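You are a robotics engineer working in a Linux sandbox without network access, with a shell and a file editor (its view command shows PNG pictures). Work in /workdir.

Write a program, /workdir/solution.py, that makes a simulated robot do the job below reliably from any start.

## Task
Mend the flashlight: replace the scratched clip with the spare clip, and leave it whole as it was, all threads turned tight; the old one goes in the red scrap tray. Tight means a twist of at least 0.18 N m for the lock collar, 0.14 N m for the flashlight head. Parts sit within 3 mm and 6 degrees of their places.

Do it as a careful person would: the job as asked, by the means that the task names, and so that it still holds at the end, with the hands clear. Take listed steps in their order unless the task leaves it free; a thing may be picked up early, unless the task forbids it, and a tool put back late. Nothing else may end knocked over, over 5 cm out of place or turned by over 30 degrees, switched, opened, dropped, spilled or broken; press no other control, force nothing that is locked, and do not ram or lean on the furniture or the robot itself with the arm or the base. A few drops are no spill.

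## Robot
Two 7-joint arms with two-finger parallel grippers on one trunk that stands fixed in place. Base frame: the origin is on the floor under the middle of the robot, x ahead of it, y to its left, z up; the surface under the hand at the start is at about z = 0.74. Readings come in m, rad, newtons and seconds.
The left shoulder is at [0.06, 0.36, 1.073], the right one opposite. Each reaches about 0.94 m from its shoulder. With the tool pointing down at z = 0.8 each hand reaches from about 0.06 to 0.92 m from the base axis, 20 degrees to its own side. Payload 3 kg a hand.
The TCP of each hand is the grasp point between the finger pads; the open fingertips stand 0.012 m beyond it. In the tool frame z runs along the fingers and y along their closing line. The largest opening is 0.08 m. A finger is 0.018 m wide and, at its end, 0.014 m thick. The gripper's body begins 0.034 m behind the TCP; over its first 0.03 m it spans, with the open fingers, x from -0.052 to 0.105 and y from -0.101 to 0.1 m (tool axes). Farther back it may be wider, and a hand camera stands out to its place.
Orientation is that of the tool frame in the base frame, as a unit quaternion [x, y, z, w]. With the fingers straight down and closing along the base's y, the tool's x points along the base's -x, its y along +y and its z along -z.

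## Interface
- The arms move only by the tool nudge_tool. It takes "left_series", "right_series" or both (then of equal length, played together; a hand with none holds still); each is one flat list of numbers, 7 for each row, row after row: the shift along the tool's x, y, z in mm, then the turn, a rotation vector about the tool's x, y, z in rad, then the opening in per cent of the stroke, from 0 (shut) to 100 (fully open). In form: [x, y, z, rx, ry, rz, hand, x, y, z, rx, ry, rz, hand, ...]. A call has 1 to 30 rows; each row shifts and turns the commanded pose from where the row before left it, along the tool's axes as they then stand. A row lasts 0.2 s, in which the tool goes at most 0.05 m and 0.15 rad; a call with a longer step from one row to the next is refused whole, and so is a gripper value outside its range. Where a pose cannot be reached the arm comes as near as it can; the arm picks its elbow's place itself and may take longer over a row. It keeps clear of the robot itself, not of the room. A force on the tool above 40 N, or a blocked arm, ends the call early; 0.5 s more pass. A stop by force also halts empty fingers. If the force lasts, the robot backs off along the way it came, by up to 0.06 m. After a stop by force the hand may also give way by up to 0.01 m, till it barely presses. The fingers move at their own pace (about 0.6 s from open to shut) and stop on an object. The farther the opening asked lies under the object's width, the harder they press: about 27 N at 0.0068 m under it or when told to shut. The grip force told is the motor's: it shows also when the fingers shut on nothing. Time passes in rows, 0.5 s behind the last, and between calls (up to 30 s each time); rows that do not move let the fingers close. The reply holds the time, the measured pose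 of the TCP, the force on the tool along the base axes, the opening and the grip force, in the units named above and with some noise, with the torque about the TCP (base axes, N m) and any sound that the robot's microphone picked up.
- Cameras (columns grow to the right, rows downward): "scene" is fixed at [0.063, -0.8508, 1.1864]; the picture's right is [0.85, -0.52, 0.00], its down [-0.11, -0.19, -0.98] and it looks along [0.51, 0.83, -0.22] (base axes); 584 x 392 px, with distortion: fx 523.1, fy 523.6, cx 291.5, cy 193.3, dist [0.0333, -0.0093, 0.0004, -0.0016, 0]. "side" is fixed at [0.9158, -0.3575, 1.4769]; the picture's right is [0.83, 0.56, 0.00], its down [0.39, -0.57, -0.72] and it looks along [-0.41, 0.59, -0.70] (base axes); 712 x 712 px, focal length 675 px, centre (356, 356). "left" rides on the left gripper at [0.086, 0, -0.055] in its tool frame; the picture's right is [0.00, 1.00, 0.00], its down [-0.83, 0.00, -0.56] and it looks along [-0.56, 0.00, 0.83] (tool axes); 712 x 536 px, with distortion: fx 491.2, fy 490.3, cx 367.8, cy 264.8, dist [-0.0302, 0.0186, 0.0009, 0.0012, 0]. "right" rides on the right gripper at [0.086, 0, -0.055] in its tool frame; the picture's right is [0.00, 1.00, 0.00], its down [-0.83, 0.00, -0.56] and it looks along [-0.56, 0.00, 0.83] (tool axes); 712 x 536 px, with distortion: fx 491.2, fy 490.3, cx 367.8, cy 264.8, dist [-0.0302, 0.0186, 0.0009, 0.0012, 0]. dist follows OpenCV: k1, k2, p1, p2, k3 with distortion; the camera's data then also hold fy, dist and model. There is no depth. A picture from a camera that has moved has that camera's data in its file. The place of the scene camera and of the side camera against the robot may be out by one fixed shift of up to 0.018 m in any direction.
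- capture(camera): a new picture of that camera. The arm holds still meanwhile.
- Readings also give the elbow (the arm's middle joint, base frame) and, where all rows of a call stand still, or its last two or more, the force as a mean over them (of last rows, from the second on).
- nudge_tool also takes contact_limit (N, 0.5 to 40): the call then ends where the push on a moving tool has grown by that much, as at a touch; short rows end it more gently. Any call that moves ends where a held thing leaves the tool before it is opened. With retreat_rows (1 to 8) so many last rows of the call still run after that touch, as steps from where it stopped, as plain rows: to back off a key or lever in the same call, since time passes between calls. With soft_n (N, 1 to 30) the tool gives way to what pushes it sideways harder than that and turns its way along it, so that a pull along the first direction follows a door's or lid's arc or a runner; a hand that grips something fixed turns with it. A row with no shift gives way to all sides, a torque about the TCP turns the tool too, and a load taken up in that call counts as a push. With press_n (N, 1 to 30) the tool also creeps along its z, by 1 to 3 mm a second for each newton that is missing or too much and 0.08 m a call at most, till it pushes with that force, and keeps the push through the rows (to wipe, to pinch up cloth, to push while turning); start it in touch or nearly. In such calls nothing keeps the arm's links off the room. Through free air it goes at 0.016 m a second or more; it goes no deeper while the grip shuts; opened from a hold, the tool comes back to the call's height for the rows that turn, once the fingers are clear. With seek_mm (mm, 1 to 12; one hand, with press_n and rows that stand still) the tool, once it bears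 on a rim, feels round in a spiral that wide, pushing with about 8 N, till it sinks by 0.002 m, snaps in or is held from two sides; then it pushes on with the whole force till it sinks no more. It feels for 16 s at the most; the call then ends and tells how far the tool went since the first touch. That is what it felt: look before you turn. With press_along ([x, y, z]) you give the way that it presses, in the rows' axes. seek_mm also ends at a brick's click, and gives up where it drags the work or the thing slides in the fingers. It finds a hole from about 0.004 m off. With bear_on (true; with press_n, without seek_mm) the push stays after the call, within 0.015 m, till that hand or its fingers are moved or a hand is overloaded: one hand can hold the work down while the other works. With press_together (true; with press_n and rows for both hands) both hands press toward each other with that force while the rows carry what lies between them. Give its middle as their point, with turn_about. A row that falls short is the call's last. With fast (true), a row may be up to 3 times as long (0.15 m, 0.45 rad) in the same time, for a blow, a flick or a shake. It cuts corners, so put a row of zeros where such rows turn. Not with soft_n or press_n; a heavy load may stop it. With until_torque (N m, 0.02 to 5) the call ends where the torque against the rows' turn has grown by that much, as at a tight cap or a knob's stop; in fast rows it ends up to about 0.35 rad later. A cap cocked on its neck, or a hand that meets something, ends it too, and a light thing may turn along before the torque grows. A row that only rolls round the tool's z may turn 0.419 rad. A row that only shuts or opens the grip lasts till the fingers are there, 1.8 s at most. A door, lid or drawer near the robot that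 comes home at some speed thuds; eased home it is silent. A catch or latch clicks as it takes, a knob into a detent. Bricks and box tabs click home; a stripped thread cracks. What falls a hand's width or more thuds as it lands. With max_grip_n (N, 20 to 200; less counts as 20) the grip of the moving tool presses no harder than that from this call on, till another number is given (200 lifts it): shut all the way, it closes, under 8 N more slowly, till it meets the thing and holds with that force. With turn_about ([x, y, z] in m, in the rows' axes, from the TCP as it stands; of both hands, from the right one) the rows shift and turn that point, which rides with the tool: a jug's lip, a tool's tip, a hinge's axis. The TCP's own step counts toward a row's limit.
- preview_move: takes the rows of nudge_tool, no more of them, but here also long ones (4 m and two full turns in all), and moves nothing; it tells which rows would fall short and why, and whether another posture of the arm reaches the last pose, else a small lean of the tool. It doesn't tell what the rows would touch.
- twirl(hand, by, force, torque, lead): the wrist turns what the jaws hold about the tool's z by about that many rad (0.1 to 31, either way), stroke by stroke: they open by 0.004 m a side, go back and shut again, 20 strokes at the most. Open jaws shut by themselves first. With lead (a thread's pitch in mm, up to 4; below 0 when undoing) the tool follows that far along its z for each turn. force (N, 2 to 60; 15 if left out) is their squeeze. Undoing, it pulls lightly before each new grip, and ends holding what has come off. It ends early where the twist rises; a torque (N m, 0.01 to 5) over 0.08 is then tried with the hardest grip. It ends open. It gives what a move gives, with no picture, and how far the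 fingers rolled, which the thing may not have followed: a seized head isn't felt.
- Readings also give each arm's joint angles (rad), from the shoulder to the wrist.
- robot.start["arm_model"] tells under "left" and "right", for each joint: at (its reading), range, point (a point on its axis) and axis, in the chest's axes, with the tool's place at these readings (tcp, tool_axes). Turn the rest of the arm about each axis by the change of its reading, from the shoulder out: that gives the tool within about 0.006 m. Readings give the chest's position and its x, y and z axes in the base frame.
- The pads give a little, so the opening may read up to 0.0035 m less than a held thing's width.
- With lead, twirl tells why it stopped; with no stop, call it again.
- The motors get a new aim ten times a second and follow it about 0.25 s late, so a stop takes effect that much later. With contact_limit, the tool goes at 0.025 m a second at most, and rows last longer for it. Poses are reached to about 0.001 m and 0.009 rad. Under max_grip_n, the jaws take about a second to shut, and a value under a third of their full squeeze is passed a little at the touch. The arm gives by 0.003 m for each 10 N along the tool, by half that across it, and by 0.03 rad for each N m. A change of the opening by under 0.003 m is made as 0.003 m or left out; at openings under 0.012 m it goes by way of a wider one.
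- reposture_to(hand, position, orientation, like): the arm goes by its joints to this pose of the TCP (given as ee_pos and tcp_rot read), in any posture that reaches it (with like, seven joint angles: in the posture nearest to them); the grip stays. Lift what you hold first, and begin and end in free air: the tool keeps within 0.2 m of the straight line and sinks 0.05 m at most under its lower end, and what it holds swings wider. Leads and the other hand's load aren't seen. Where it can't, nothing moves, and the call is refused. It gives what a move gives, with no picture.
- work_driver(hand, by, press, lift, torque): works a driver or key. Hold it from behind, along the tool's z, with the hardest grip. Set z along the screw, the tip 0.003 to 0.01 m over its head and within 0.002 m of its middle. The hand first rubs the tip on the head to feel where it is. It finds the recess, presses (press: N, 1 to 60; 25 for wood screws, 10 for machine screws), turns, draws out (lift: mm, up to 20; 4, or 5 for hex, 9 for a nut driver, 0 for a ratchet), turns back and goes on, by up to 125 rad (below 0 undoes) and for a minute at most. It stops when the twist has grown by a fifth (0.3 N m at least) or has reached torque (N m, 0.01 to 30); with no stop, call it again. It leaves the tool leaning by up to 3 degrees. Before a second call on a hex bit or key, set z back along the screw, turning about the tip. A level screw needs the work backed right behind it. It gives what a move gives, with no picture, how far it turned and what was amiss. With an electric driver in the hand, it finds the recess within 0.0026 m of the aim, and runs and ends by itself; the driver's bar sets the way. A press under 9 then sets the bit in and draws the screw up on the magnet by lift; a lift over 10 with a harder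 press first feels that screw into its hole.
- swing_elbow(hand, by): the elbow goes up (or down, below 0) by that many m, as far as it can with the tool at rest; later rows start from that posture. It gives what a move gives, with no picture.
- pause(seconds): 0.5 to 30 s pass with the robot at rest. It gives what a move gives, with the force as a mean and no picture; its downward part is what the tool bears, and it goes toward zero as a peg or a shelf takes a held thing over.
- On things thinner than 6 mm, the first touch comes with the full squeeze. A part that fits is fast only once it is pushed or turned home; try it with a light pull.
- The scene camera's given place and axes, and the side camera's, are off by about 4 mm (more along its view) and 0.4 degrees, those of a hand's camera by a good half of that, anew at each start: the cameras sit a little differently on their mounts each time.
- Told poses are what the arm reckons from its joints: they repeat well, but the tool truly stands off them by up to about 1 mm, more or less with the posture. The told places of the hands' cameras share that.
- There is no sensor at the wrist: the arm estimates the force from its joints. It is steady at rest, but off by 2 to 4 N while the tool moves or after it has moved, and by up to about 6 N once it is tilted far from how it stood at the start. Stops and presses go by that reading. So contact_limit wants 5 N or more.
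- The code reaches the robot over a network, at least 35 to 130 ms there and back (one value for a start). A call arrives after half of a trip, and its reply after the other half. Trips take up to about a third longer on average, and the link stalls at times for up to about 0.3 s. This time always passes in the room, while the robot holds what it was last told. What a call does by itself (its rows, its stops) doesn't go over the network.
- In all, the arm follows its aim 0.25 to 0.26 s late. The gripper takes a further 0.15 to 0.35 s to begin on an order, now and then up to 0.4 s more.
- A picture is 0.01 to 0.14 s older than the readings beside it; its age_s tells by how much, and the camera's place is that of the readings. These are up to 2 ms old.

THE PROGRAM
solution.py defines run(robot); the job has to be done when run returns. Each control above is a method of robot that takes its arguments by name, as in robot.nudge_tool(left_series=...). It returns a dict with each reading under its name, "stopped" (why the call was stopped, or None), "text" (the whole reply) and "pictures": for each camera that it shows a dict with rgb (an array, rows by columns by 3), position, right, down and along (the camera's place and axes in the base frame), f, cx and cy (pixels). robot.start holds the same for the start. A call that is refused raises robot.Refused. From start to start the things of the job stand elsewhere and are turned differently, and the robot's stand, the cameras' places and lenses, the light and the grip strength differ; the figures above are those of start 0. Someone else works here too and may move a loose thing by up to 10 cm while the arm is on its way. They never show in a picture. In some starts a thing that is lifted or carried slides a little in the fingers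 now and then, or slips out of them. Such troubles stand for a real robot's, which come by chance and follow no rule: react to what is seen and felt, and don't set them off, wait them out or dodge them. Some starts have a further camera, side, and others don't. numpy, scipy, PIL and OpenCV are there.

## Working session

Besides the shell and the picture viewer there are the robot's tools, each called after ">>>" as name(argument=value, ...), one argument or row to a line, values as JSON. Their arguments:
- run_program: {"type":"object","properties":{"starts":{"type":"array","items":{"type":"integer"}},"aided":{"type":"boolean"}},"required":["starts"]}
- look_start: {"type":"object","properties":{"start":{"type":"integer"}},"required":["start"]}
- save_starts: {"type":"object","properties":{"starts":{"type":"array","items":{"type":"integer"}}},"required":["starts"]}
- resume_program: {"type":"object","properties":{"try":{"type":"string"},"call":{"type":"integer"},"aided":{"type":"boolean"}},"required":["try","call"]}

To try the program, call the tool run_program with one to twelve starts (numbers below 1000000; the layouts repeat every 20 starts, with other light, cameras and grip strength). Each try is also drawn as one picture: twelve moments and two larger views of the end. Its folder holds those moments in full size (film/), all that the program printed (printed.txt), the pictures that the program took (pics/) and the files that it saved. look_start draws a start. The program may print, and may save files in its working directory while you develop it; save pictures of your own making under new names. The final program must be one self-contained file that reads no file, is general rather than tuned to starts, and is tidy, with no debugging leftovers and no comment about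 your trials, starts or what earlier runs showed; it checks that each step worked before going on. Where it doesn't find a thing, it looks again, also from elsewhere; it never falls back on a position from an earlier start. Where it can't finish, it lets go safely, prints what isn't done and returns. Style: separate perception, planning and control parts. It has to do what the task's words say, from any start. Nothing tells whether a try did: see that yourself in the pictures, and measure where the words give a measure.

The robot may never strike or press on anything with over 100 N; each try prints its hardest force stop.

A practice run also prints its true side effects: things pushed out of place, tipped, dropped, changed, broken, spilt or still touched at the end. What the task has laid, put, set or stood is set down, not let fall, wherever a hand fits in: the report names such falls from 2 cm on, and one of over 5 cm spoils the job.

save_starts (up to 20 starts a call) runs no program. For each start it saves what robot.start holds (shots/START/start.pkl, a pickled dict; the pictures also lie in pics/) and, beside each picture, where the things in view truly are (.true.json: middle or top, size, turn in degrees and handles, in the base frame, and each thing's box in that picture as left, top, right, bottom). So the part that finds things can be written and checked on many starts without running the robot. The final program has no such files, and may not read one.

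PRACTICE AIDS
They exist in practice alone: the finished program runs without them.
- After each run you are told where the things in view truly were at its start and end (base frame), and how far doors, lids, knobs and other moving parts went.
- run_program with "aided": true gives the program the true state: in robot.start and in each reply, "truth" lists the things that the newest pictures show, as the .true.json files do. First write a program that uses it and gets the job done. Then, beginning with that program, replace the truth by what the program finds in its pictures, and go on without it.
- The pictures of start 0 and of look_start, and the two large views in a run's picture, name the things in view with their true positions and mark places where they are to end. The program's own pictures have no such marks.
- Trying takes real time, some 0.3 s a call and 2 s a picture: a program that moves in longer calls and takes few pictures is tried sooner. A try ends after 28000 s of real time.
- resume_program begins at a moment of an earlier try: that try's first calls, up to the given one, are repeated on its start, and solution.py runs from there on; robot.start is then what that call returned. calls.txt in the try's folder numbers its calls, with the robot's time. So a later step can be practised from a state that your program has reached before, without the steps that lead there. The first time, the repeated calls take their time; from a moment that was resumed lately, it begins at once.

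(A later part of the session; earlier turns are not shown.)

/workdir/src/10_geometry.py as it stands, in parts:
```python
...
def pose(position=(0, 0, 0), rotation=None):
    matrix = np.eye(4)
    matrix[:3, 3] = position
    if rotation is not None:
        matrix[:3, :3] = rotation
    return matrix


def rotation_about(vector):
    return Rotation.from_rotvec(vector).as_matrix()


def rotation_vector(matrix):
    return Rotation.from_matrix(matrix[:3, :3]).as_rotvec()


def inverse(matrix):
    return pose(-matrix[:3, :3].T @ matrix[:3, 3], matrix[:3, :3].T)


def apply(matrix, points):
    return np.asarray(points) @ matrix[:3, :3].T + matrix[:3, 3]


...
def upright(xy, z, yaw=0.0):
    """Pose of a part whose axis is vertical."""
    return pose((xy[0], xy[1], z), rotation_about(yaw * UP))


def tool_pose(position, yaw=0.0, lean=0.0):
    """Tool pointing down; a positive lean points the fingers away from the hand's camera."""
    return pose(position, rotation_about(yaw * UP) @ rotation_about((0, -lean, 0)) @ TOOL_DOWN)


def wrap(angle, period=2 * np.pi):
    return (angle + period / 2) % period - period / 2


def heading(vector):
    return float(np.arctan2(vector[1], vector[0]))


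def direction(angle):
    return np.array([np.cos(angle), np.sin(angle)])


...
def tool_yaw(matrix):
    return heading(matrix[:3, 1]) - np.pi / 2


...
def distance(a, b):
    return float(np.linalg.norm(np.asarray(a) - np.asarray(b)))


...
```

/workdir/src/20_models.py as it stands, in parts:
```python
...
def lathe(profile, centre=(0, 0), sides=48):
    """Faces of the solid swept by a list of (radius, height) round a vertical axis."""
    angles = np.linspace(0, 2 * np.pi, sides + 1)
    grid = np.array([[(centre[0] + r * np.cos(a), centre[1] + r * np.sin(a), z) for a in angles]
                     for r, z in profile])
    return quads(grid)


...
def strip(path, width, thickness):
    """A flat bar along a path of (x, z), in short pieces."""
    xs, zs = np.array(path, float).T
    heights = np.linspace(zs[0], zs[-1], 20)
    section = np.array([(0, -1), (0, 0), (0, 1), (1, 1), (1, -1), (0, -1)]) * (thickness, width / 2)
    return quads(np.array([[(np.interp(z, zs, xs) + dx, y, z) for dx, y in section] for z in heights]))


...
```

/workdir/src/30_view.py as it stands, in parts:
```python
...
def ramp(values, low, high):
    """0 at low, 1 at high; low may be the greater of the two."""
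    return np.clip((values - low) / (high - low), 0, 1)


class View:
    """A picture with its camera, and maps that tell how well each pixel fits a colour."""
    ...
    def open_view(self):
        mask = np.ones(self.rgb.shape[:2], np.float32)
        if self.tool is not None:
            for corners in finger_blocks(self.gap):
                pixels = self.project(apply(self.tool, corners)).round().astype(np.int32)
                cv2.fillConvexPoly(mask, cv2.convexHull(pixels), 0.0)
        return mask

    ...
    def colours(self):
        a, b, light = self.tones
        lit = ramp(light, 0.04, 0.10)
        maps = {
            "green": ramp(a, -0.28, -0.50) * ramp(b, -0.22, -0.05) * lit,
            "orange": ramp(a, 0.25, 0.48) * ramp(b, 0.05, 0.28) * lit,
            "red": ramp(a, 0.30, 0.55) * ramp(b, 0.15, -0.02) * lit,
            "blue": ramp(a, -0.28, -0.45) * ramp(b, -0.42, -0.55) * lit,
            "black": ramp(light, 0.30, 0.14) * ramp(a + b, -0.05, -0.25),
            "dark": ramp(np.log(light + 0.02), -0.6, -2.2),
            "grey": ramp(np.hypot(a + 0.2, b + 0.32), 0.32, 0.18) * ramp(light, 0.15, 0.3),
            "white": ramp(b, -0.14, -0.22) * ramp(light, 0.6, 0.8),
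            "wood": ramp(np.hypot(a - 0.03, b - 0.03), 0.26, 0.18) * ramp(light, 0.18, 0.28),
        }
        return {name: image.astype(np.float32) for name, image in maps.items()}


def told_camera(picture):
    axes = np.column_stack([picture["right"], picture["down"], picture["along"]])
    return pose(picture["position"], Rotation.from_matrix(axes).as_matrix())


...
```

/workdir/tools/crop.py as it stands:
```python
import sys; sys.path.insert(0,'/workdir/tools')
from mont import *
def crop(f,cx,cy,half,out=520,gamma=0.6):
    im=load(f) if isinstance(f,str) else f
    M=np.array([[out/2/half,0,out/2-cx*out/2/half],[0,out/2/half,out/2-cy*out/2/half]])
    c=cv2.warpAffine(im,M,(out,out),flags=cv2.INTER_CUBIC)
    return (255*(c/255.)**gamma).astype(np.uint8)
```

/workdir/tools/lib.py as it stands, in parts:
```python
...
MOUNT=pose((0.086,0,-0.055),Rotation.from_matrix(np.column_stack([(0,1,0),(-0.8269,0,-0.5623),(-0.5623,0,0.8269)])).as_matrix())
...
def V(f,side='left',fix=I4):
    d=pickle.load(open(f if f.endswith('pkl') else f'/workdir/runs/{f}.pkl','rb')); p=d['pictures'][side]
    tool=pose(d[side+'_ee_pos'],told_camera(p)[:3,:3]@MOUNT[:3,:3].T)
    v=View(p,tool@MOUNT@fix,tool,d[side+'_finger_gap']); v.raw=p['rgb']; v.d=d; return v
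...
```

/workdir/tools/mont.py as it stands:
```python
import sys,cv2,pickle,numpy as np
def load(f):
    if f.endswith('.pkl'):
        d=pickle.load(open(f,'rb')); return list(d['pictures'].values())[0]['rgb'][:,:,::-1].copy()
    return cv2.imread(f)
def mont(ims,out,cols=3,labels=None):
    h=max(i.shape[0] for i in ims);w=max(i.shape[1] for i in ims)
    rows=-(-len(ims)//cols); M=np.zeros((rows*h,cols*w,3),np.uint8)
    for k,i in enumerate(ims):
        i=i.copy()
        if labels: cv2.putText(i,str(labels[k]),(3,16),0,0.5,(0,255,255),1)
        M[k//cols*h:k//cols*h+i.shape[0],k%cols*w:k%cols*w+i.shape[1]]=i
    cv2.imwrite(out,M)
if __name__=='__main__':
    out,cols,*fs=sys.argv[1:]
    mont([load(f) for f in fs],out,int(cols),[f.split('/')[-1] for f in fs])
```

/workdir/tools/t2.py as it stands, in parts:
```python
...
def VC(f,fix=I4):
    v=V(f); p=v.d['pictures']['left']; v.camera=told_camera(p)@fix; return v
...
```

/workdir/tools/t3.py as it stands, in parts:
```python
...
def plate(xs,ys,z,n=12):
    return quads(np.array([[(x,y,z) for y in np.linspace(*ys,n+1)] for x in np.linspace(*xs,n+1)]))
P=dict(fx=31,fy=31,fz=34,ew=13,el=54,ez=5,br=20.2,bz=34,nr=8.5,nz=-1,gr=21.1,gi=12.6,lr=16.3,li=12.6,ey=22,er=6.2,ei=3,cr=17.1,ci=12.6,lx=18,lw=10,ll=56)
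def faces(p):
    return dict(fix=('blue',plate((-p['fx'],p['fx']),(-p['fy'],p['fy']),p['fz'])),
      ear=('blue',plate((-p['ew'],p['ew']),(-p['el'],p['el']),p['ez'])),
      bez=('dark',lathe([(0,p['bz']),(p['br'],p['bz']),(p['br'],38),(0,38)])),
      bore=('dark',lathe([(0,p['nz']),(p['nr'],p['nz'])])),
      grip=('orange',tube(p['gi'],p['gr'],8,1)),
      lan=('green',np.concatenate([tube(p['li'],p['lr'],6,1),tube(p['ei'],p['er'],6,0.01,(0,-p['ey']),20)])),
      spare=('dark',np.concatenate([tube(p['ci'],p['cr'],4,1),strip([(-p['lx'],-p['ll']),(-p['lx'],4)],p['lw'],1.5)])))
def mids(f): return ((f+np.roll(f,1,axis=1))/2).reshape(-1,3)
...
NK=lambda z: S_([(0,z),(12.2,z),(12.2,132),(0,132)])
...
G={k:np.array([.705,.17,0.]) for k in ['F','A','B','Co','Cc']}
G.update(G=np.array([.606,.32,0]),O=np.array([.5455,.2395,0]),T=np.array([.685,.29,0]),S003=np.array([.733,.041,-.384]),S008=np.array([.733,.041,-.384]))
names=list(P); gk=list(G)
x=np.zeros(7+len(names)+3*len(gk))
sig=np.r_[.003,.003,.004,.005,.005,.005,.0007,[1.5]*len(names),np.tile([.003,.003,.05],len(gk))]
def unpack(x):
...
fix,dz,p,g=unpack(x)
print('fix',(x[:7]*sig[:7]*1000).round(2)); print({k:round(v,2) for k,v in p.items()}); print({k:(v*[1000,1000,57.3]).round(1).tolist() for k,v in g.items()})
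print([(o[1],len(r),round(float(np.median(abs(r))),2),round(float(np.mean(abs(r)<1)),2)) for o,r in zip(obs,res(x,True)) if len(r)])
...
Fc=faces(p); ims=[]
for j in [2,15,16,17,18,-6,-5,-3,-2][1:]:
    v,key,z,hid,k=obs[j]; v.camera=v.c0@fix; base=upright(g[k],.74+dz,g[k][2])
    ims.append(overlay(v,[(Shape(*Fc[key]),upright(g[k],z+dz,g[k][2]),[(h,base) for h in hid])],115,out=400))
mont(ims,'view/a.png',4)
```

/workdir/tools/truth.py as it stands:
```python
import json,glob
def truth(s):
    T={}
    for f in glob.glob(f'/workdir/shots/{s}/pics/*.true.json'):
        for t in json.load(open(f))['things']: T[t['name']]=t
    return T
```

View /workdir/view/a.png

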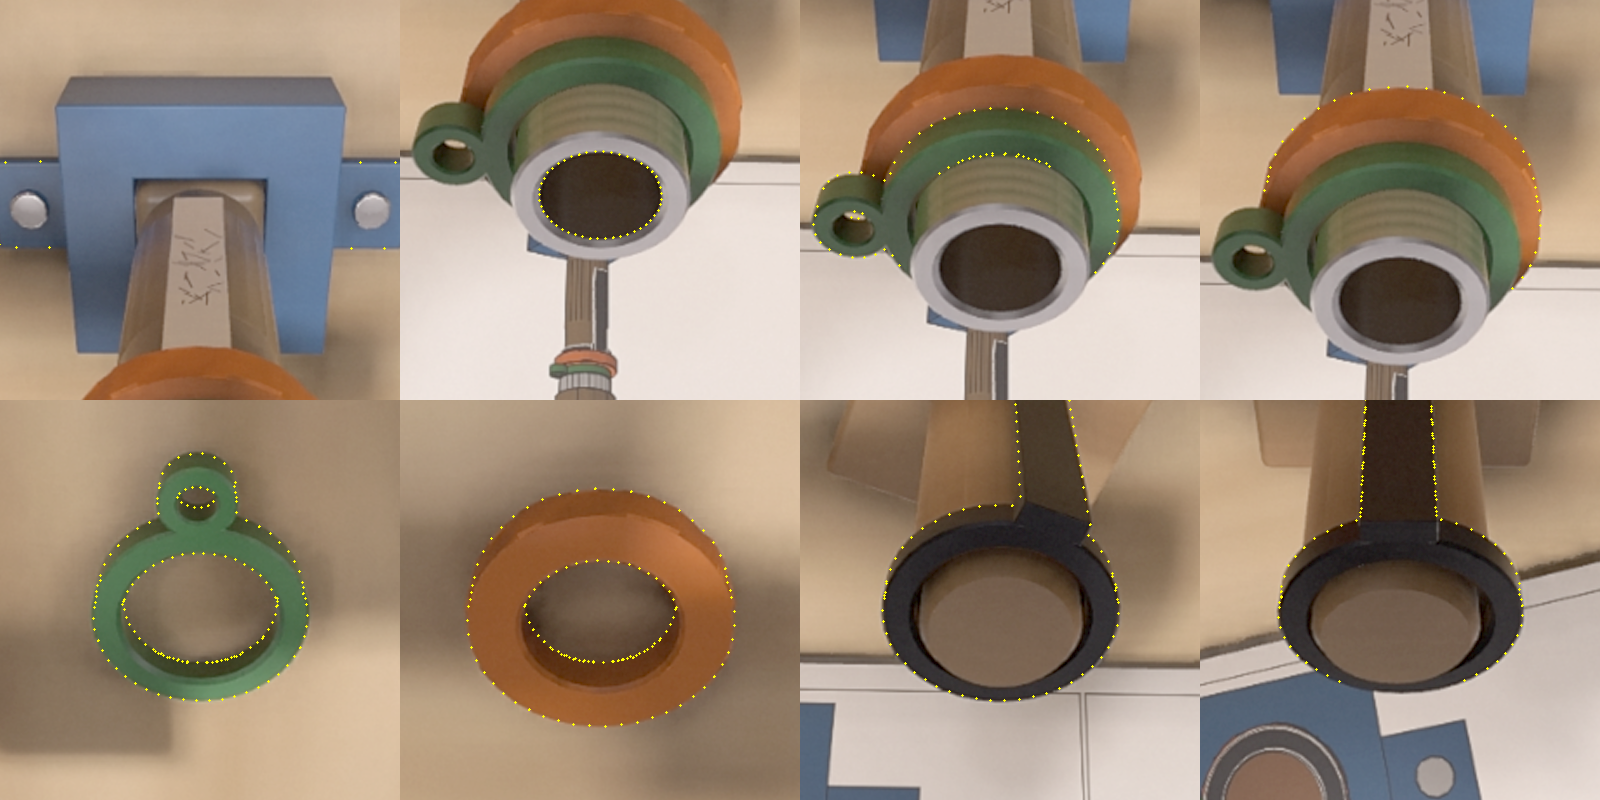

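```bash
cd /workdir; python3 - <<'E'
s=open('tools/t3.py').read()
s=s.replace("P=dict(fx=31,fy=31,fz=34,ew=13,el=54,ez=5,br=20.2,bz=34,nr=8.5,nz=-1,gr=21.1,gi=12.6,lr=16.3,li=12.6,ey=22,er=6.2,ei=3,cr=17.1,ci=12.6,lx=18,lw=10,ll=56)",
"""def tube(i,o,h,b,c=(0,0),sides=48,z0=0,ob=0.5): return lathe([(o-ob,z0),(o,z0+ob),(o,h-ob),(o-ob,h),(i+b,h),(i,h-b),(i,z0+b),(i+b,z0),(o-ob,z0)],c,sides)
P=dict(fx=32,fy=32,fz=25,ew=12,el=54,ez=4,br=20.4,bz=33.2,bb=.5,nr=8.5,nz=-.6,gr=21.4,gi=12.6,gb=.5,gj=1,lr=17,li=12.6,lb=.5,lj=1,lh=6,ey=21.5,er=6,ei=3.2,e0=0,e1=6,cr=17.3,ci=12.6,cb=.4,lx=19.4,lw=10,ll=56,lt=4)""")
s=s.replace("(p['br'],38),(0,38)","(p['br'],38-p['bb']),(p['br']-p['bb'],38),(0,38)")
s=s.replace("tube(p['gi'],p['gr'],8,1)","tube(p['gi'],p['gr'],8,p['gj'],ob=p['gb'])")
s=s.replace("tube(p['li'],p['lr'],6,1),tube(p['ei'],p['er'],6,0.01,(0,-p['ey']),20)","tube(p['li'],p['lr'],p['lh'],p['lj'],ob=p['lb']),tube(p['ei'],p['er'],p['e1'],0.5,(0,-p['ey']),20,p['e0'],p['lb'])")
s=s.replace("tube(p['ci'],p['cr'],4,1),strip([(-p['lx'],-p['ll']),(-p['lx'],4)]","tube(p['ci'],p['cr'],4,1,ob=p['cb']),strip([(-p['lx'],-p['ll']),(-p['lx'],p['lt'])]")
s=s.replace("names=list(P)","""for n,key,z,z1 in [('007_start0/g1','lan',.857,None),('007_start0/g2','lan',.857,'007_start0/g1'),('008_start0/r2','lan',0,0),('007_start0/o2','grip',.849,'007_start0/o1'),('008_start0/s2','spare',.816,'008_start0/s1'),('008_start0/s3','spare',.816,'008_start0/s1'),('006_start0/off1','bez',0,0)]:
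    if z==0: continue
    v=VC(n); dz=v.tool[2,3]-VC(z1).tool[2,3] if z1 else 0
    obs+=[(v,key,z+dz,[NK(123)] if not z1 else [],n)]; G[n]=np.r_[v.tool[:2,3],-.384 if 's2' in n else 0]
names=list(P)""")
s=s.replace("[1.5]*len(names)","[0.6]*len(names)").replace("print({k:round(v,2) for","print({k:round(float(v),2) for").replace("for j in [2,15,16,17,18,-6,-5,-3,-2][1:]:","for j in [2,17,-5,-4,-3,-2,-1,-7]:")
s=s.replace("v.camera=v.c0@fix; base=upright(g[k],.74+dz,g[k][2])\n    ims","v.camera=v.c0@fix; base=upright(g[k],.74+dz,g[k][2]); v.raw=(v.raw*(0.75+0.25*v.open_view[...,None]*np.ones(3)).clip(0,1)).astype(np.uint8); v.raw[...,2][v.open_view<.5]+=30\n    ims")
s=s.replace("115,out=400","135,out=400")
open('tools/t3.py','w').write(s)
E
python3 tools/t3.py | sed 's/(.ear[^)]*), //g; s/(.fix[^)]*), //g'
```

```text
fix [ 0.07  0.84  0.53 -2.52 -3.28  0.34 -0.94]
{'fx': 32.02, 'fy': 31.96, 'fz': 25.25, 'ew': 11.88, 'el': 54.05, 'ez': 3.89, 'br': 20.42, 'bz': 32.98, 'bb': 0.48, 'nr': 8.44, 'nz': -0.83, 'gr': 21.41, 'gi': 12.58, 'gb': 0.25, 'gj': 1.19, 'lr': 17.35, 'li': 12.67, 'lb': 2.15, 'lj': 2.92, 'lh': 7.76, 'ey': 21.56, 'er': 6.0, 'ei': 3.36, 'e0': 3.85, 'e1': 6.71, 'cr': 17.28, 'ci': 11.94, 'cb': -0.1, 'lx': 19.34, 'lw': 9.77, 'll': 55.71, 'lt': 6.65}
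{'F': [705.7, 169.4, -0.1], 'A': [705.6, 169.3, 0.9], 'B': [705.5, 169.3, 1.2], 'Co': [705.6, 169.4, -1.3], 'Cc': [705.4, 169.5, -0.0], 'G': [606.4, 320.0, 0.9], 'O': [544.9, 239.3, 0.3], 'T': [685.3, 288.6, 1.5], 'S003': [732.5, 40.6, -23.4], 'S008': [733.9, 41.5, -21.0], '007_start0/g1': [705.5, 169.0, 1.3], '007_start0/g2': [705.4, 169.7, 1.1], '007_start0/o2': [705.8, 169.5, -0.5], '008_start0/s2': [733.4, 41.0, -21.7], '008_start0/s3': [705.6, 168.9, 0.1]}
[('bez', 89, 0.91, 0.58), ('bez', 93, 0.18, 0.92), ('bez', 96, 0.22, 0.93), ('bez', 90, 0.39, 0.92), ('bore', 48, 0.26, 1.0), ('lan', 145, 1.04, 0.48), ('grip', 76, 0.52, 0.83), ('bore', 48, 0.37, 0.85), ('lan', 129, 0.73, 0.62), ('grip', 76, 0.65, 0.71), ('bore', 48, 0.24, 1.0), ('grip', 108, 0.5, 0.84), ('bore', 48, 0.17, 1.0), ('lan', 221, 0.63, 0.63), ('grip', 185, 0.3, 0.91), ('bez', 90, 0.13, 0.94), ('spare', 137, 0.32, 0.84), ('spare', 193, 0.19, 0.95), ('spare', 135, 0.48, 0.81), ('lan', 88, 0.52, 0.7), ('lan', 146, 0.85, 0.52), ('grip', 172, 0.36, 0.9), ('spare', 225, 0.26, 0.89), ('spare', 225, 0.32, 0.88)]
```

View /workdir/view/a.png

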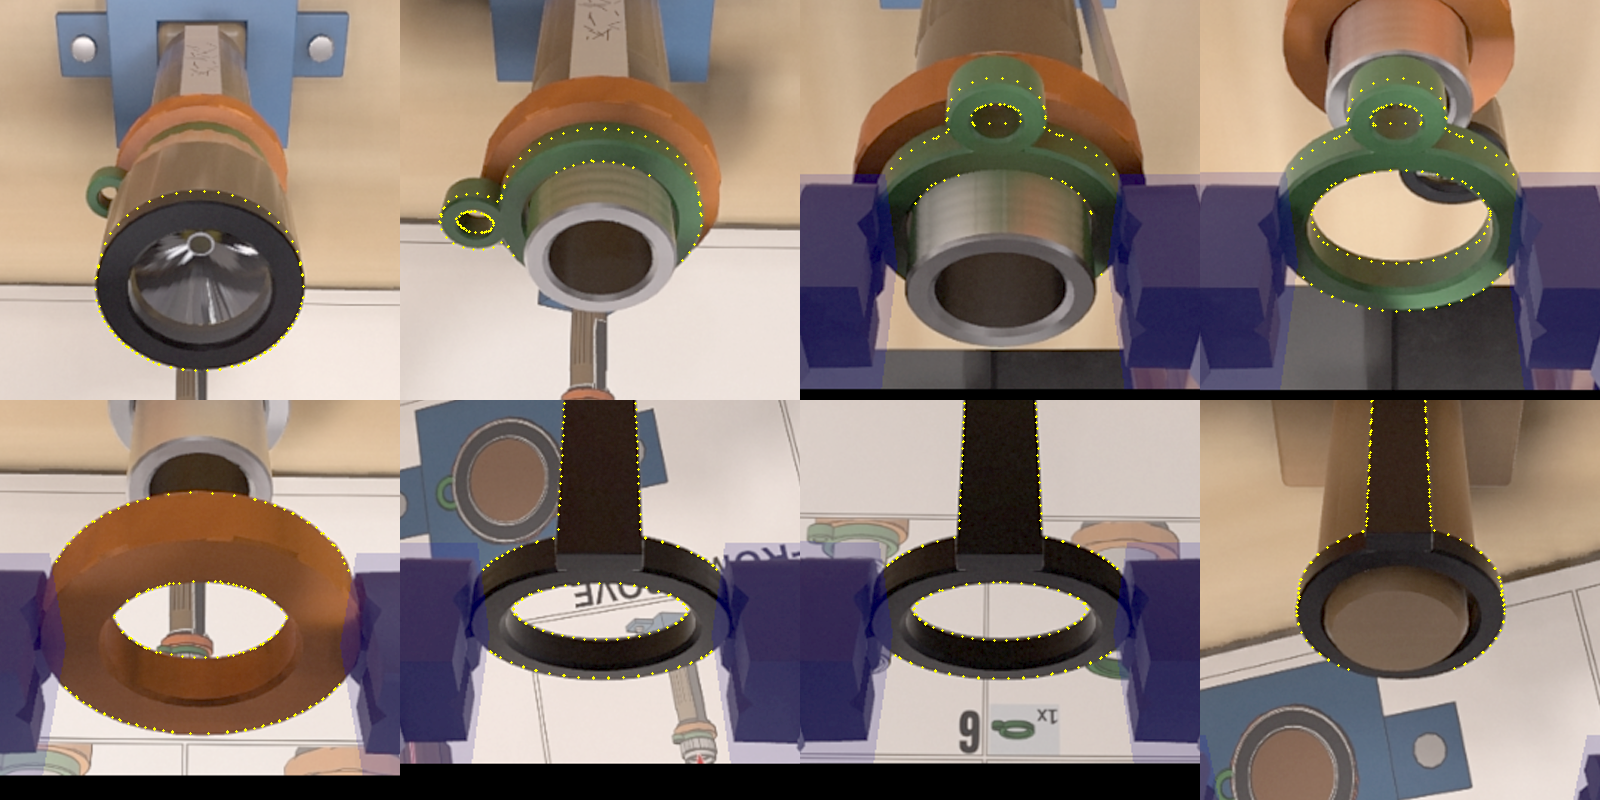

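```bash
cd /workdir; python3 - <<'E'
exec(open('/workdir/tools/lib.py').read())
v=V('007_start0/g2'); a,b,l=v.tones
for n,(x,y) in dict(eyewall=(368,318),eyetop=(345,355),wallL=(305,385),top=(296,430),inner=(368,470),far=(368,478),wood=(368,420),neckrefl=(325,360),orange=(305,300),owall=(368,235)).items(): print(n,v.rgb[y,x].round(),np.round([a[y,x],b[y,x],l[y,x]],2))
ims=[]
for f in ['007_start0/g2','007_start0/g4','006_start0/open90','007_start0/o2']:
    v=V(f); c=v.colours
    m=(np.dstack([c['blue'],c['green'],c['orange']])*255).astype(np.uint8)
    ims.append(cv2.resize(m,None,fx=.55,fy=.55,interpolation=cv2.INTER_AREA))
mont(ims,'view/a.png',4)
E
```

```text
eyewall [55. 66. 34.] [-0.39  0.31  0.33]
eyetop [35. 60. 34.] [-0.72  0.24  0.27]
wallL [71. 86. 59.] [-0.4   0.08  0.45]
top [ 9. 11.  7.] [-0.39  0.04  0.06]
inner [32. 54. 31.] [-0.69  0.22  0.24]
far [42. 68. 41.] [-0.67  0.18  0.32]
wood [227. 186. 139.] [-0.03 -0.    1.15]
neckrefl [75. 78. 58.] [-0.26 -0.01  0.44]
orange [98. 43. 17.] [0.55 0.5  0.33]
owall [128.  52.  18.] [0.64 0.63 0.41]
```

View /workdir/view/a.png

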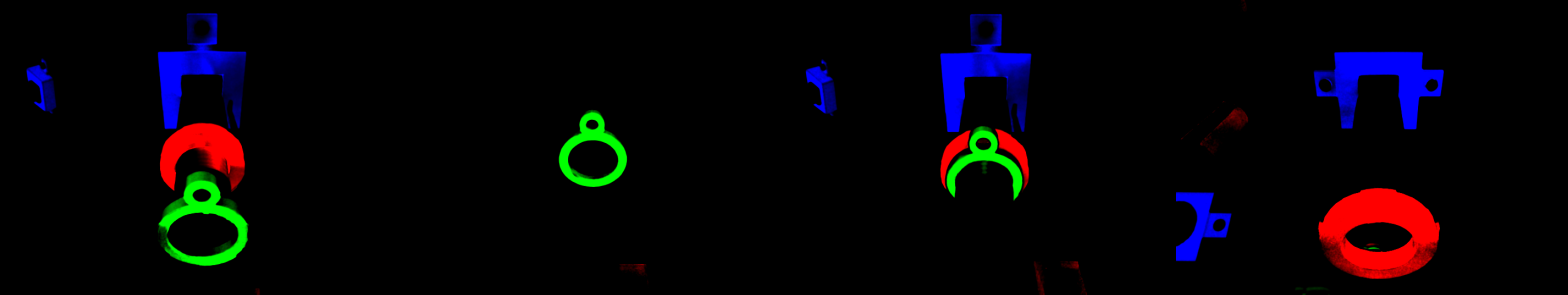

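```bash
cd /workdir; python3 - <<'E'
s=open('src/30_view.py').read()
s=s.replace('''ramp(a, -0.28, -0.50) * ramp(b, -0.22, -0.05) * lit''','''ramp(0.75 * b - a, 0.12, 0.36) * ramp(a, 0.05, -0.1) * lit''')
s=s.replace('''ramp(a, 0.25, 0.48) * ramp(b, 0.05, 0.28) * lit''','''ramp(a, 0.18, 0.38) * ramp(b, -0.08, 0.1) * lit''')
s=s.replace('''ramp(a, -0.28, -0.45) * ramp(b, -0.42, -0.55) * lit''','''ramp(a + b, -0.68, -0.98) * ramp(b, -0.3, -0.42) * lit''')
open('src/30_view.py','w').write(s)
s=open('tools/t3.py').read()
s=s.replace("[0.6]*len(names)","[0.6 if n not in ('lh','e0','e1','lt','ci') else 0.02 for n in names]")
s=s.replace("for j in [2,17,-5,-4,-3,-2,-1,-7]:","for j in [17,-5,-4,-11]:")
open('tools/t3.py','w').write(s)
E
python3 tools/t3.py | sed 's/(.ear[^)]*), //g; s/(.fix[^)]*), //g'
```

```text
fix [ 0.19  1.15  0.91 -1.36 -3.83  0.66 -0.84]
{'fx': 31.96, 'fy': 31.89, 'fz': 25.62, 'ew': 11.95, 'el': 53.98, 'ez': 4.03, 'br': 20.34, 'bz': 33.08, 'bb': 0.46, 'nr': 8.41, 'nz': -0.86, 'gr': 21.32, 'gi': 12.43, 'gb': 0.21, 'gj': 1.26, 'lr': 17.31, 'li': 12.7, 'lb': 0.11, 'lj': 1.02, 'lh': 6.23, 'ey': 21.38, 'er': 6.07, 'ei': 2.86, 'e0': 0.0, 'e1': 5.72, 'cr': 17.23, 'ci': 11.88, 'cb': -0.08, 'lx': 19.27, 'lw': 9.73, 'll': 55.52, 'lt': 4.0}
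{'F': [705.7, 169.4, -0.1], 'A': [705.6, 169.3, 1.5], 'B': [705.6, 169.4, 0.9], 'Co': [705.7, 169.5, 0.1], 'Cc': [705.4, 169.5, 0.0], 'G': [606.4, 319.8, 0.9], 'O': [545.0, 239.4, 1.3], 'T': [685.4, 288.6, 1.4], 'S003': [732.5, 40.6, -23.3], 'S008': [734.0, 41.5, -21.1], '007_start0/g1': [705.7, 169.3, 0.8], '007_start0/g2': [705.4, 170.0, 1.0], '007_start0/o2': [705.8, 169.5, -0.2], '008_start0/s2': [733.3, 41.0, -21.8], '008_start0/s3': [705.5, 168.9, 0.1]}
[('bez', 93, 0.76, 0.74), ('bez', 96, 0.21, 0.92), ('bez', 94, 0.24, 0.95), ('bez', 90, 0.43, 0.92), ('bore', 48, 0.24, 1.0), ('lan', 119, 0.54, 0.74), ('grip', 78, 0.58, 0.79), ('bore', 48, 0.56, 0.88), ('lan', 135, 0.72, 0.67), ('grip', 81, 0.66, 0.69), ('bore', 48, 0.21, 1.0), ('grip', 106, 0.59, 0.86), ('bore', 48, 0.18, 1.0), ('lan', 211, 0.31, 0.95), ('grip', 184, 0.34, 0.84), ('bez', 95, 0.15, 0.96), ('spare', 140, 0.32, 0.84), ('spare', 199, 0.21, 0.95), ('spare', 138, 0.64, 0.8), ('lan', 116, 0.37, 0.72), ('lan', 185, 0.46, 0.84), ('grip', 169, 0.26, 0.92), ('spare', 224, 0.26, 0.9), ('spare', 226, 0.29, 0.88)]
```

View /workdir/view/a.png

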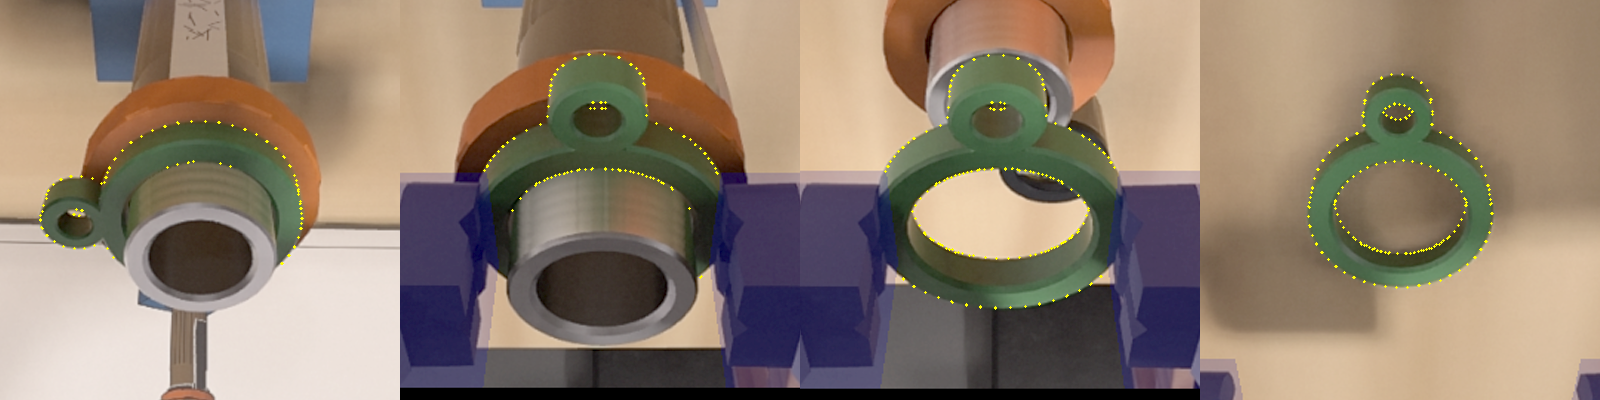

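```bash
cd /workdir
python3 - <<'E'
import sys,pickle,numpy as np; sys.path.insert(0,'tools')
from truth import truth
for s in range(20):
    T=truth(s); d=pickle.load(open(f'shots/{s}/start.pkl','rb'))
    f=np.array(T['flashlight barrel']['centre'][:2]); g=lambda n:(np.round((np.array(T[n]['centre'][:2])-f)*1000).astype(int).tolist(),T[n]['yaw'])
    print(s,f,T['flashlight barrel']['foot_top_z'],'peg',g('clip peg'),'tray',g('scrap tray'),d['chest position'],np.round(d['left_ee_pos'],2),np.round(d['right_ee_pos'],2))
m=d['arm_model']['left']; print({k:(v if k!='joints' else '') for k,v in m.items()}); print(m.get('joints'))
print(list(d))
E
```

```text
0 [0.705 0.17 ] [0.746, 0.872] peg ([28, -129], -112.0) tray ([-95, -150], -90.0) [-0.0, -0.0001, 1.0729] [0.5  0.38 1.16] [ 0.53 -0.12  1.06]
1 [0.755 0.07 ] [0.746, 0.872] peg ([21, -211], -107.0) tray ([-73, -101], 169.0) [0.0002, 0.0001, 1.0728] [0.56 0.26 1.12] [ 0.62 -0.26  1.06]Traceback (most recent call last):
  File "<stdin>", line 6, in <module>
  File "<stdin>", line 5, in <lambda>
KeyError: 'clip peg'
```

```bash
cd /workdir; python3 - <<'E'
import sys,pickle,numpy as np; sys.path.insert(0,'tools')
from truth import truth
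for s in range(20):
    T=truth(s); d=pickle.load(open(f'shots/{s}/start.pkl','rb'))
    f=np.array(T['flashlight barrel']['centre'][:2]); g=lambda n:(np.round((np.array(T[n]['centre'][:2])-f)*1000).astype(int).tolist(),T[n]['yaw']) if n in T else None
    print(s,f,T['flashlight barrel']['foot_top_z'][1],'spare',g('spare clip'),'tray',g('scrap tray'),round(d['chest position'][2],3),np.round(d['left_ee_pos'],2),np.round(d['right_ee_pos'],2))
m=d['arm_model']['left']; print(m)
print(list(d))
E
```

```text
0 [0.705 0.17 ] 0.872 spare ([26, -128], -112.0) tray ([-95, -150], -90.0) 1.073 [0.5  0.38 1.16] [ 0.53 -0.12  1.06]
1 [0.755 0.07 ] 0.872 spare ([19, -211], -107.0) tray ([-73, -101], 169.0) 1.073 [0.56 0.26 1.12] [ 0.62 -0.26  1.06]
2 [0.755 0.17 ] 0.872 spare ([48, -94], -104.0) tray ([-95, -150], -90.0) 1.073 [0.51 0.29 1.15] [ 0.55 -0.14  1.07]
3 [0.755 0.07 ] 0.872 spare ([18, -235], -66.0) tray ([-95, -150], -90.0) 1.073 [0.58 0.33 1.15] [ 0.51 -0.14  1.06]
4 [ 0.755 -0.03 ] 0.872 spare ([64, -169], -83.0) tray None 1.073 [0.61 0.29 1.09] [ 0.53 -0.25  1.16]
5 [0.755 0.02 ] 0.872 spare ([50, -104], -65.0) tray ([-78, -93], 78.0) 1.073 [0.61 0.23 1.06] [ 0.53 -0.24  1.12]
6 [0.605 0.02 ] 0.872 spare ([-57, -133], -67.0) tray ([86, -25], 100.0) 1.073 [0.52 0.22 1.14] [ 0.5  -0.14  1.1 ]
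7 [0.755 0.12 ] 0.872 spare ([43, -169], -82.0) tray ([-95, -150], -90.0) 1.073 [0.58 0.34 1.09] [ 0.59 -0.2   1.14]
8 [0.755 0.02 ] 0.872 spare ([41, -198], -120.0) tray ([-95, -150], -90.0) 1.073 [0.6  0.32 1.09] [ 0.58 -0.25  1.1 ]
9 [0.755 0.17 ] 0.872 spare ([81, -113], -127.0) tray None 1.073 [0.44 0.32 1.14] [ 0.41 -0.05  1.11]
10 [0.755 0.07 ] 0.872 spare ([55, -152], -103.0) tray ([-95, -150], -90.0) 1.073 [0.48 0.27 1.11] [ 0.63 -0.28  1.1 ]
11 [0.705 0.12 ] 0.872 spare ([82, -150], -89.0) tray ([-107, -1], -151.0) 1.073 [0.47 0.31 1.11] [ 0.5  -0.12  1.06]
12 [0.655 0.02 ] 0.872 spare ([65, -64], -99.0) tray ([-44, -150], -8.0) 1.073 [0.55 0.28 1.05] [ 0.49 -0.24  1.12]
13 [0.755 0.02 ] 0.872 spare ([106, -139], -127.0) tray ([-39, -164], -99.0) 1.073 [0.6  0.32 1.08] [ 0.52 -0.24  1.08]
14 [0.755 0.07 ] 0.872 spare ([-48, -226], -96.0) tray None 1.073 [0.62 0.32 1.12] [ 0.53 -0.15  1.16]
15 [0.755 0.07 ] 0.872 spare ([39, -128], -51.0) tray ([-69, -114], -92.0) 1.073 [0.6  0.31 1.09] [ 0.52 -0.18  1.05]
16 [0.755 0.07 ] 0.872 spare ([4, -213], -75.0) tray ([-95, -150], -90.0) 1.073 [0.53 0.3  1.15] [ 0.54 -0.18  1.07]
17 [ 0.705 -0.03 ] 0.872 spare ([65, -160], -108.0) tray None 1.073 [0.58 0.27 1.12] [ 0.54 -0.26  1.11]
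18 [0.755 0.07 ] 0.872 spare ([78, -128], -127.0) tray ([-95, -150], -90.0) 1.073 [0.49 0.28 1.16] [ 0.59 -0.19  1.11]
19 [0.755 0.02 ] 0.872 spare ([-19, -137], -123.0) tray ([-99, 25], -1.0) 1.073 [0.61 0.23 1.12] [ 0.49 -0.15  1.08]
{'at': [0.1391, 0.03264, 0.09791, 1.90241, -0.00297, 1.20655, 0.23789], 'range': [[-2.86234, 2.86234], [-1.72788, 1.72788], [-2.86234, 2.86234], [0.10472, 3.03687], [-2.86234, 2.86234], [-0.57596, 3.12414], [-3.64774, 2.07694]], 'point': [[0.06, 0.36, 0.0], [0.06, 0.36, 0.0], [0.0702, 0.3586, 0.3158], [0.1504, 0.3392, 0.3132], [0.5277, 0.2479, 0.2535], [0.5277, 0.2479, 0.2535], [0.6132, 0.2271, 0.1465]], 'axis': [[0.0, 0.0, -1.0], [0.1386, 0.9903, 0.0], [-0.0323, 0.0045, -0.9995], [0.2347, 0.9721, -0.0032], [-0.9081, 0.2205, 0.3561], [0.2358, 0.9718, -0.0004], [-0.0001, 0.0005, 1.0]], 'slides': [False, False, False, False, False, False, False], 'tcp': [0.6132, 0.2271, 0.0465], 'tool_axes': [[-1.0, 0.0001, -0.0001], [0.0001, 1.0, -0.0005], [0.0001, -0.0005, -1.0]]}
['stopped', 'text', 'clock', 'left_ee_pos', 'left_tcp_rot', 'left_ft_force', 'left_ft_torque', 'left_finger_gap', 'left_finger_force', 'left_joint angles', 'left_elbow', 'right_ee_pos', 'right_tcp_rot', 'right_ft_force', 'right_ft_torque', 'right_finger_gap', 'right_finger_force', 'right_joint angles', 'right_elbow', 'chest position', 'chest axes', 'pictures', 'arm_model']
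```

```bash
cd /workdir; cat > src/20_models.py <<'E'
# ======================================================================================
# Shapes of the things (profiles and corners in millimetres)
# ======================================================================================


def quads(grid):
    corners = [grid[:-1, :-1], grid[:-1, 1:], grid[1:, 1:], grid[1:, :-1]]
    return np.stack(corners, 2).reshape(-1, 4, 3) * MM


def lathe(profile, centre=(0, 0), sides=48):
    """Faces of the solid swept by a list of (radius, height) round a vertical axis."""
    circle = direction(np.linspace(0, 2 * np.pi, sides + 1)).T
    return quads(np.array([[(*(centre + radius * spoke), z) for spoke in circle] for radius, z in profile]))


def tube(inner, outer, height, bevel, centre=(0, 0), sides=48):
    """A ring whose hole is bevelled at both ends."""
    profile = [(outer, 0), (outer, height), (inner + bevel, height), (inner, height - bevel),
               (inner, bevel), (inner + bevel, 0), (outer, 0)]
    return lathe(profile, centre, sides)


def slab(half_x, half_y, heights, corner=0.0):
    """A rectangular block with round corners; with a single height, a flat plate."""
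    bend = direction(np.linspace(0, np.pi / 2, 4)).T * corner + (half_x - corner, half_y - corner)
    quarter = np.vstack([np.linspace((half_x, 0), bend[0], 7)[:-1], bend[:-1],
                         np.linspace(bend[-1], (0, half_y), 7)[:-1]])
    half = np.vstack([quarter, [(0, half_y)], quarter[:0:-1] * (-1, 1)])
    rim = np.vstack([half, -half, half[:1]])
    layers = [(0, heights[0])] + [(1, z) for z in heights] + [(0, heights[-1])]
    return quads(np.array([[(*(scale * point), z) for point in rim] for scale, z in layers]))


def clip_leg(top):
    section = [(-19.3, -4.9), (-19.3, 4.9), (-17.5, 4.9), (-17.5, -4.9), (-19.3, -4.9)]
    return quads(np.array([[(x, y, z) for x, y in section] for z in np.linspace(-56, top, 21)]))


def box(xs, ys, zs):
    return np.array([(x, y, z) for x in xs for y in ys for z in zs], float) * MM


class Shape:
    """Faces of one colour, with their edges."""

    def __init__(self, colour, *pieces):
        self.colour = colour
        self.faces = np.concatenate(pieces)
        edges = np.stack([self.faces, np.roll(self.faces, 1, axis=1)], 2).reshape(-1, 2, 3)
        _, first = np.unique(edges.mean(1).round(6) + 0.0, axis=0, return_index=True)
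        self.edges = edges[first]
        self.points = self.edges.mean(1)


def finger_blocks(gap):
    """Corners, in the tool frame, of the convex blocks that make up both fingers."""
    half = gap / 2 / MM
    for sign in (-1, 1):
        yield box((-10, 10), (sign * (half - 0.3), sign * (half + 17)), (-9, 13))
        yield np.vstack([box((-12, 12), (sign * (half + 5), sign * (half + 18)), (-6,)),
                         box((-13, 13), (sign * (half + 5), sign * (half + 30)), (-36,))])


BENCH = 0.74
FIXTURE = Shape("blue", slab(32, 32, [25.8]), slab(12, 54, [4]))
FIXTURE_TOP = Shape("blue", slab(32, 32, [25.8]))
BEZEL = Shape("dark", lathe([(0, 33), (20.3, 33), (20.3, 37.6), (19.9, 38), (0, 38)]))
LANYARD = Shape("green", tube(12.6, 17.3, 6, 1), tube(3, 6, 6, 0.5, (0, -21.4), 20))
GRIP = Shape("orange", tube(12.5, 21.3, 8, 1.2))
BORE = Shape("dark", lathe([(0, -0.8), (8.45, -0.8)]))
CLIP_FACES = [tube(12.5, 17.3, 4, 0.4), clip_leg(4)]
SPARE = Shape("dark", *CLIP_FACES)
TRAY = Shape("red", slab(55, 45, [0, 25], 10))
E
cat > src/60_arm.py <<'E'
# ======================================================================================
# Control: one arm
# ======================================================================================

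CAMERA_MOUNT = pose((0.086, 0, -0.055), rotation_about((0, -0.5971, 0)) @ rotation_about(np.pi / 2 * UP))
FULL_OPENING = 0.08
ROW_TIME = 0.2
TOUCH = 6.0


class Trouble(Exception):
    """A step did not work."""


class Arm:
    """Moves one hand and keeps its readings."""

    def __init__(self, robot, side):
        self.robot, self.side = robot, side
        self.reading = robot.start
        chest = pose(robot.start["chest position"], np.transpose(robot.start["chest axes"]))
        self.shoulder = apply(chest, robot.start["arm_model"][side]["point"][0])
        self.handedness = 1 if side == "left" else -1
        self.mount = CAMERA_MOUNT
        self.opening = self.gap

    @property
    def tool(self):
        rotation = Rotation.from_quat(self.reading[f"{self.side}_tcp_rot"]).as_matrix()
        return pose(self.reading[f"{self.side}_ee_pos"], rotation)

    @property
    def gap(self):
        return self.reading[f"{self.side}_finger_gap"]

    def play(self, steps, **options):
        """Play rows of shift and turn along the tool's axes; tells why they were stopped, if so."""
        hand = np.clip(100 * self.opening / FULL_OPENING, 0, 100)
        for first in range(0, len(steps), 30):
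            series = [float(value) for step in steps[first:first + 30]
                      for value in (*np.divide(step[:3], MM), *step[3:], hand)]
            self.reading = self.robot.nudge_tool(**{f"{self.side}_series": series}, **options)
            if self.reading["stopped"]:
                break
        return self.reading["stopped"]

    def follow(self, path, rests=0, **options):
        """Go from where the tool stands through a list of closely spaced poses."""
        changes = [inverse(a) @ b for a, b in zip([self.tool, *path], path)]
        steps = [(*change[:3, 3], *rotation_vector(change)) for change in changes]
        return self.play(steps + [np.zeros(6)] * rests, **options)

    def go(self, *waypoints, speed=0.15):
        """Move through waypoints in free air and come to rest."""
        path = []
        for start, end in zip([self.tool, *waypoints], waypoints):
            path += path_between(self, start, end, speed * ROW_TIME, 0.13)
        stopped = self.follow(path, rests=2)
        if stopped:
            raise Trouble(f"the {self.side} arm was stopped: {stopped}")
        if distance(self.tool[:3, 3], waypoints[-1][:3, 3]) > 0.015:
            raise Trouble(f"the {self.side} arm fell short of its aim")

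    def look(self):
        picture = self.robot.capture(camera=self.side)["pictures"][self.side]
        tool = pose(self.tool[:3, 3], told_camera(picture)[:3, :3] @ CAMERA_MOUNT[:3, :3].T)
        return View(picture, tool @ self.mount, tool, self.gap)
E
cat > src/50_plan.py <<'E'
# ======================================================================================
# Planning
# ======================================================================================

WRIST_RANGE = (-3.55, 1.95)


def wrist_roll(arm, tool):
    """About what the arm's last joint reads at this pose of the tool."""
    middle = np.mean(WRIST_RANGE)
    return middle + wrap(arm.handedness * (tool_yaw(tool) - heading(tool[:3, 3] - arm.shoulder)) - middle)


def path_between(arm, start, end, step, turn):
    """Poses along a straight line; the tool turns the way round that the wrist allows."""
    first = tool_yaw(start)
    swing = arm.handedness * (wrist_roll(arm, end) - wrist_roll(arm, start))
    swing += wrap(tool_yaw(end) - first - swing)
    lean = rotation_vector(start[:3, :3].T @ rotation_about(-swing * UP) @ end[:3, :3])
    shift = end[:3, 3] - start[:3, 3]
    count = int(max(np.linalg.norm(shift) / step, (abs(swing) + np.linalg.norm(lean)) / turn)) + 1
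    return [pose(start[:3, 3] + share * shift,
                 rotation_about(share * swing * UP) @ start[:3, :3] @ rotation_about(share * lean))
            for share in np.arange(1, count + 1) / count]
E
cat > tools/build.sh <<'E'
#!/bin/bash
# build.sh [extra files...] : concatenates src into solution.py
cd /workdir; python3 - "$@" <<'P'
import glob,sys
open('solution.py','w').write('\n\n\n'.join(open(f).read().strip('\n') for f in sorted(glob.glob('src/[1-9]*.py'))+sys.argv[1:])+'\n')
P
python3 -m py_compile solution.py && wc -l solution.py
E
chmod +x tools/build.sh
cat > tools/e2.py <<'E'
import pickle
def run(robot):
    arms={s:Arm(robot,s) for s in('left','right')}
    out={}; T={}
    def snap(a,n):
        r=robot.capture(camera=a.side); T.update({t['name']:t for t in r.get('truth',[])})
        out[n]={**{k:v for k,v in a.reading.items() if k!='truth'},'pictures':r['pictures'],'side':a.side}
    park=lambda a:a.go(tool_pose((0.40,0.42*a.handedness,1.12)),speed=0.24)
    park(arms['right']); a=arms['left']
    a.go(tool_pose((0.57,0.04,1.12),0,-0.25),speed=0.24); snap(a,'first')
    f=np.array(T['flashlight head']['centre'][:2])
    if f[1]<0: park(a); a=arms['right']
    a.go(tool_pose((f[0]-0.09,f[1]-0.03,1.115),0,-0.25),speed=0.24); snap(a,'over')
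    az=heading(f-a.shoulder[:2])
    for k,(q,z) in enumerate([(1.2,0.97),(0,0.935),(-1.2,0.97),(-2.4,0.935)]):
        a.go(tool_pose((*f,z),az+a.handedness*q),speed=0.24); snap(a,'cal%d'%k)
    a.go(tool_pose((*f,0.95),0),speed=0.24); snap(a,'front')
    out['truth']=T
    pickle.dump(out,open('data.pkl','wb'))
E
tools/build.sh tools/e2.py; python3 -c "
exec(open('/workdir/tools/lib.py').read()); print(np.abs(MOUNT-CAMERA_MOUNT).max())"
```

```text
481 solution.py
6.886285849905249e-05
```

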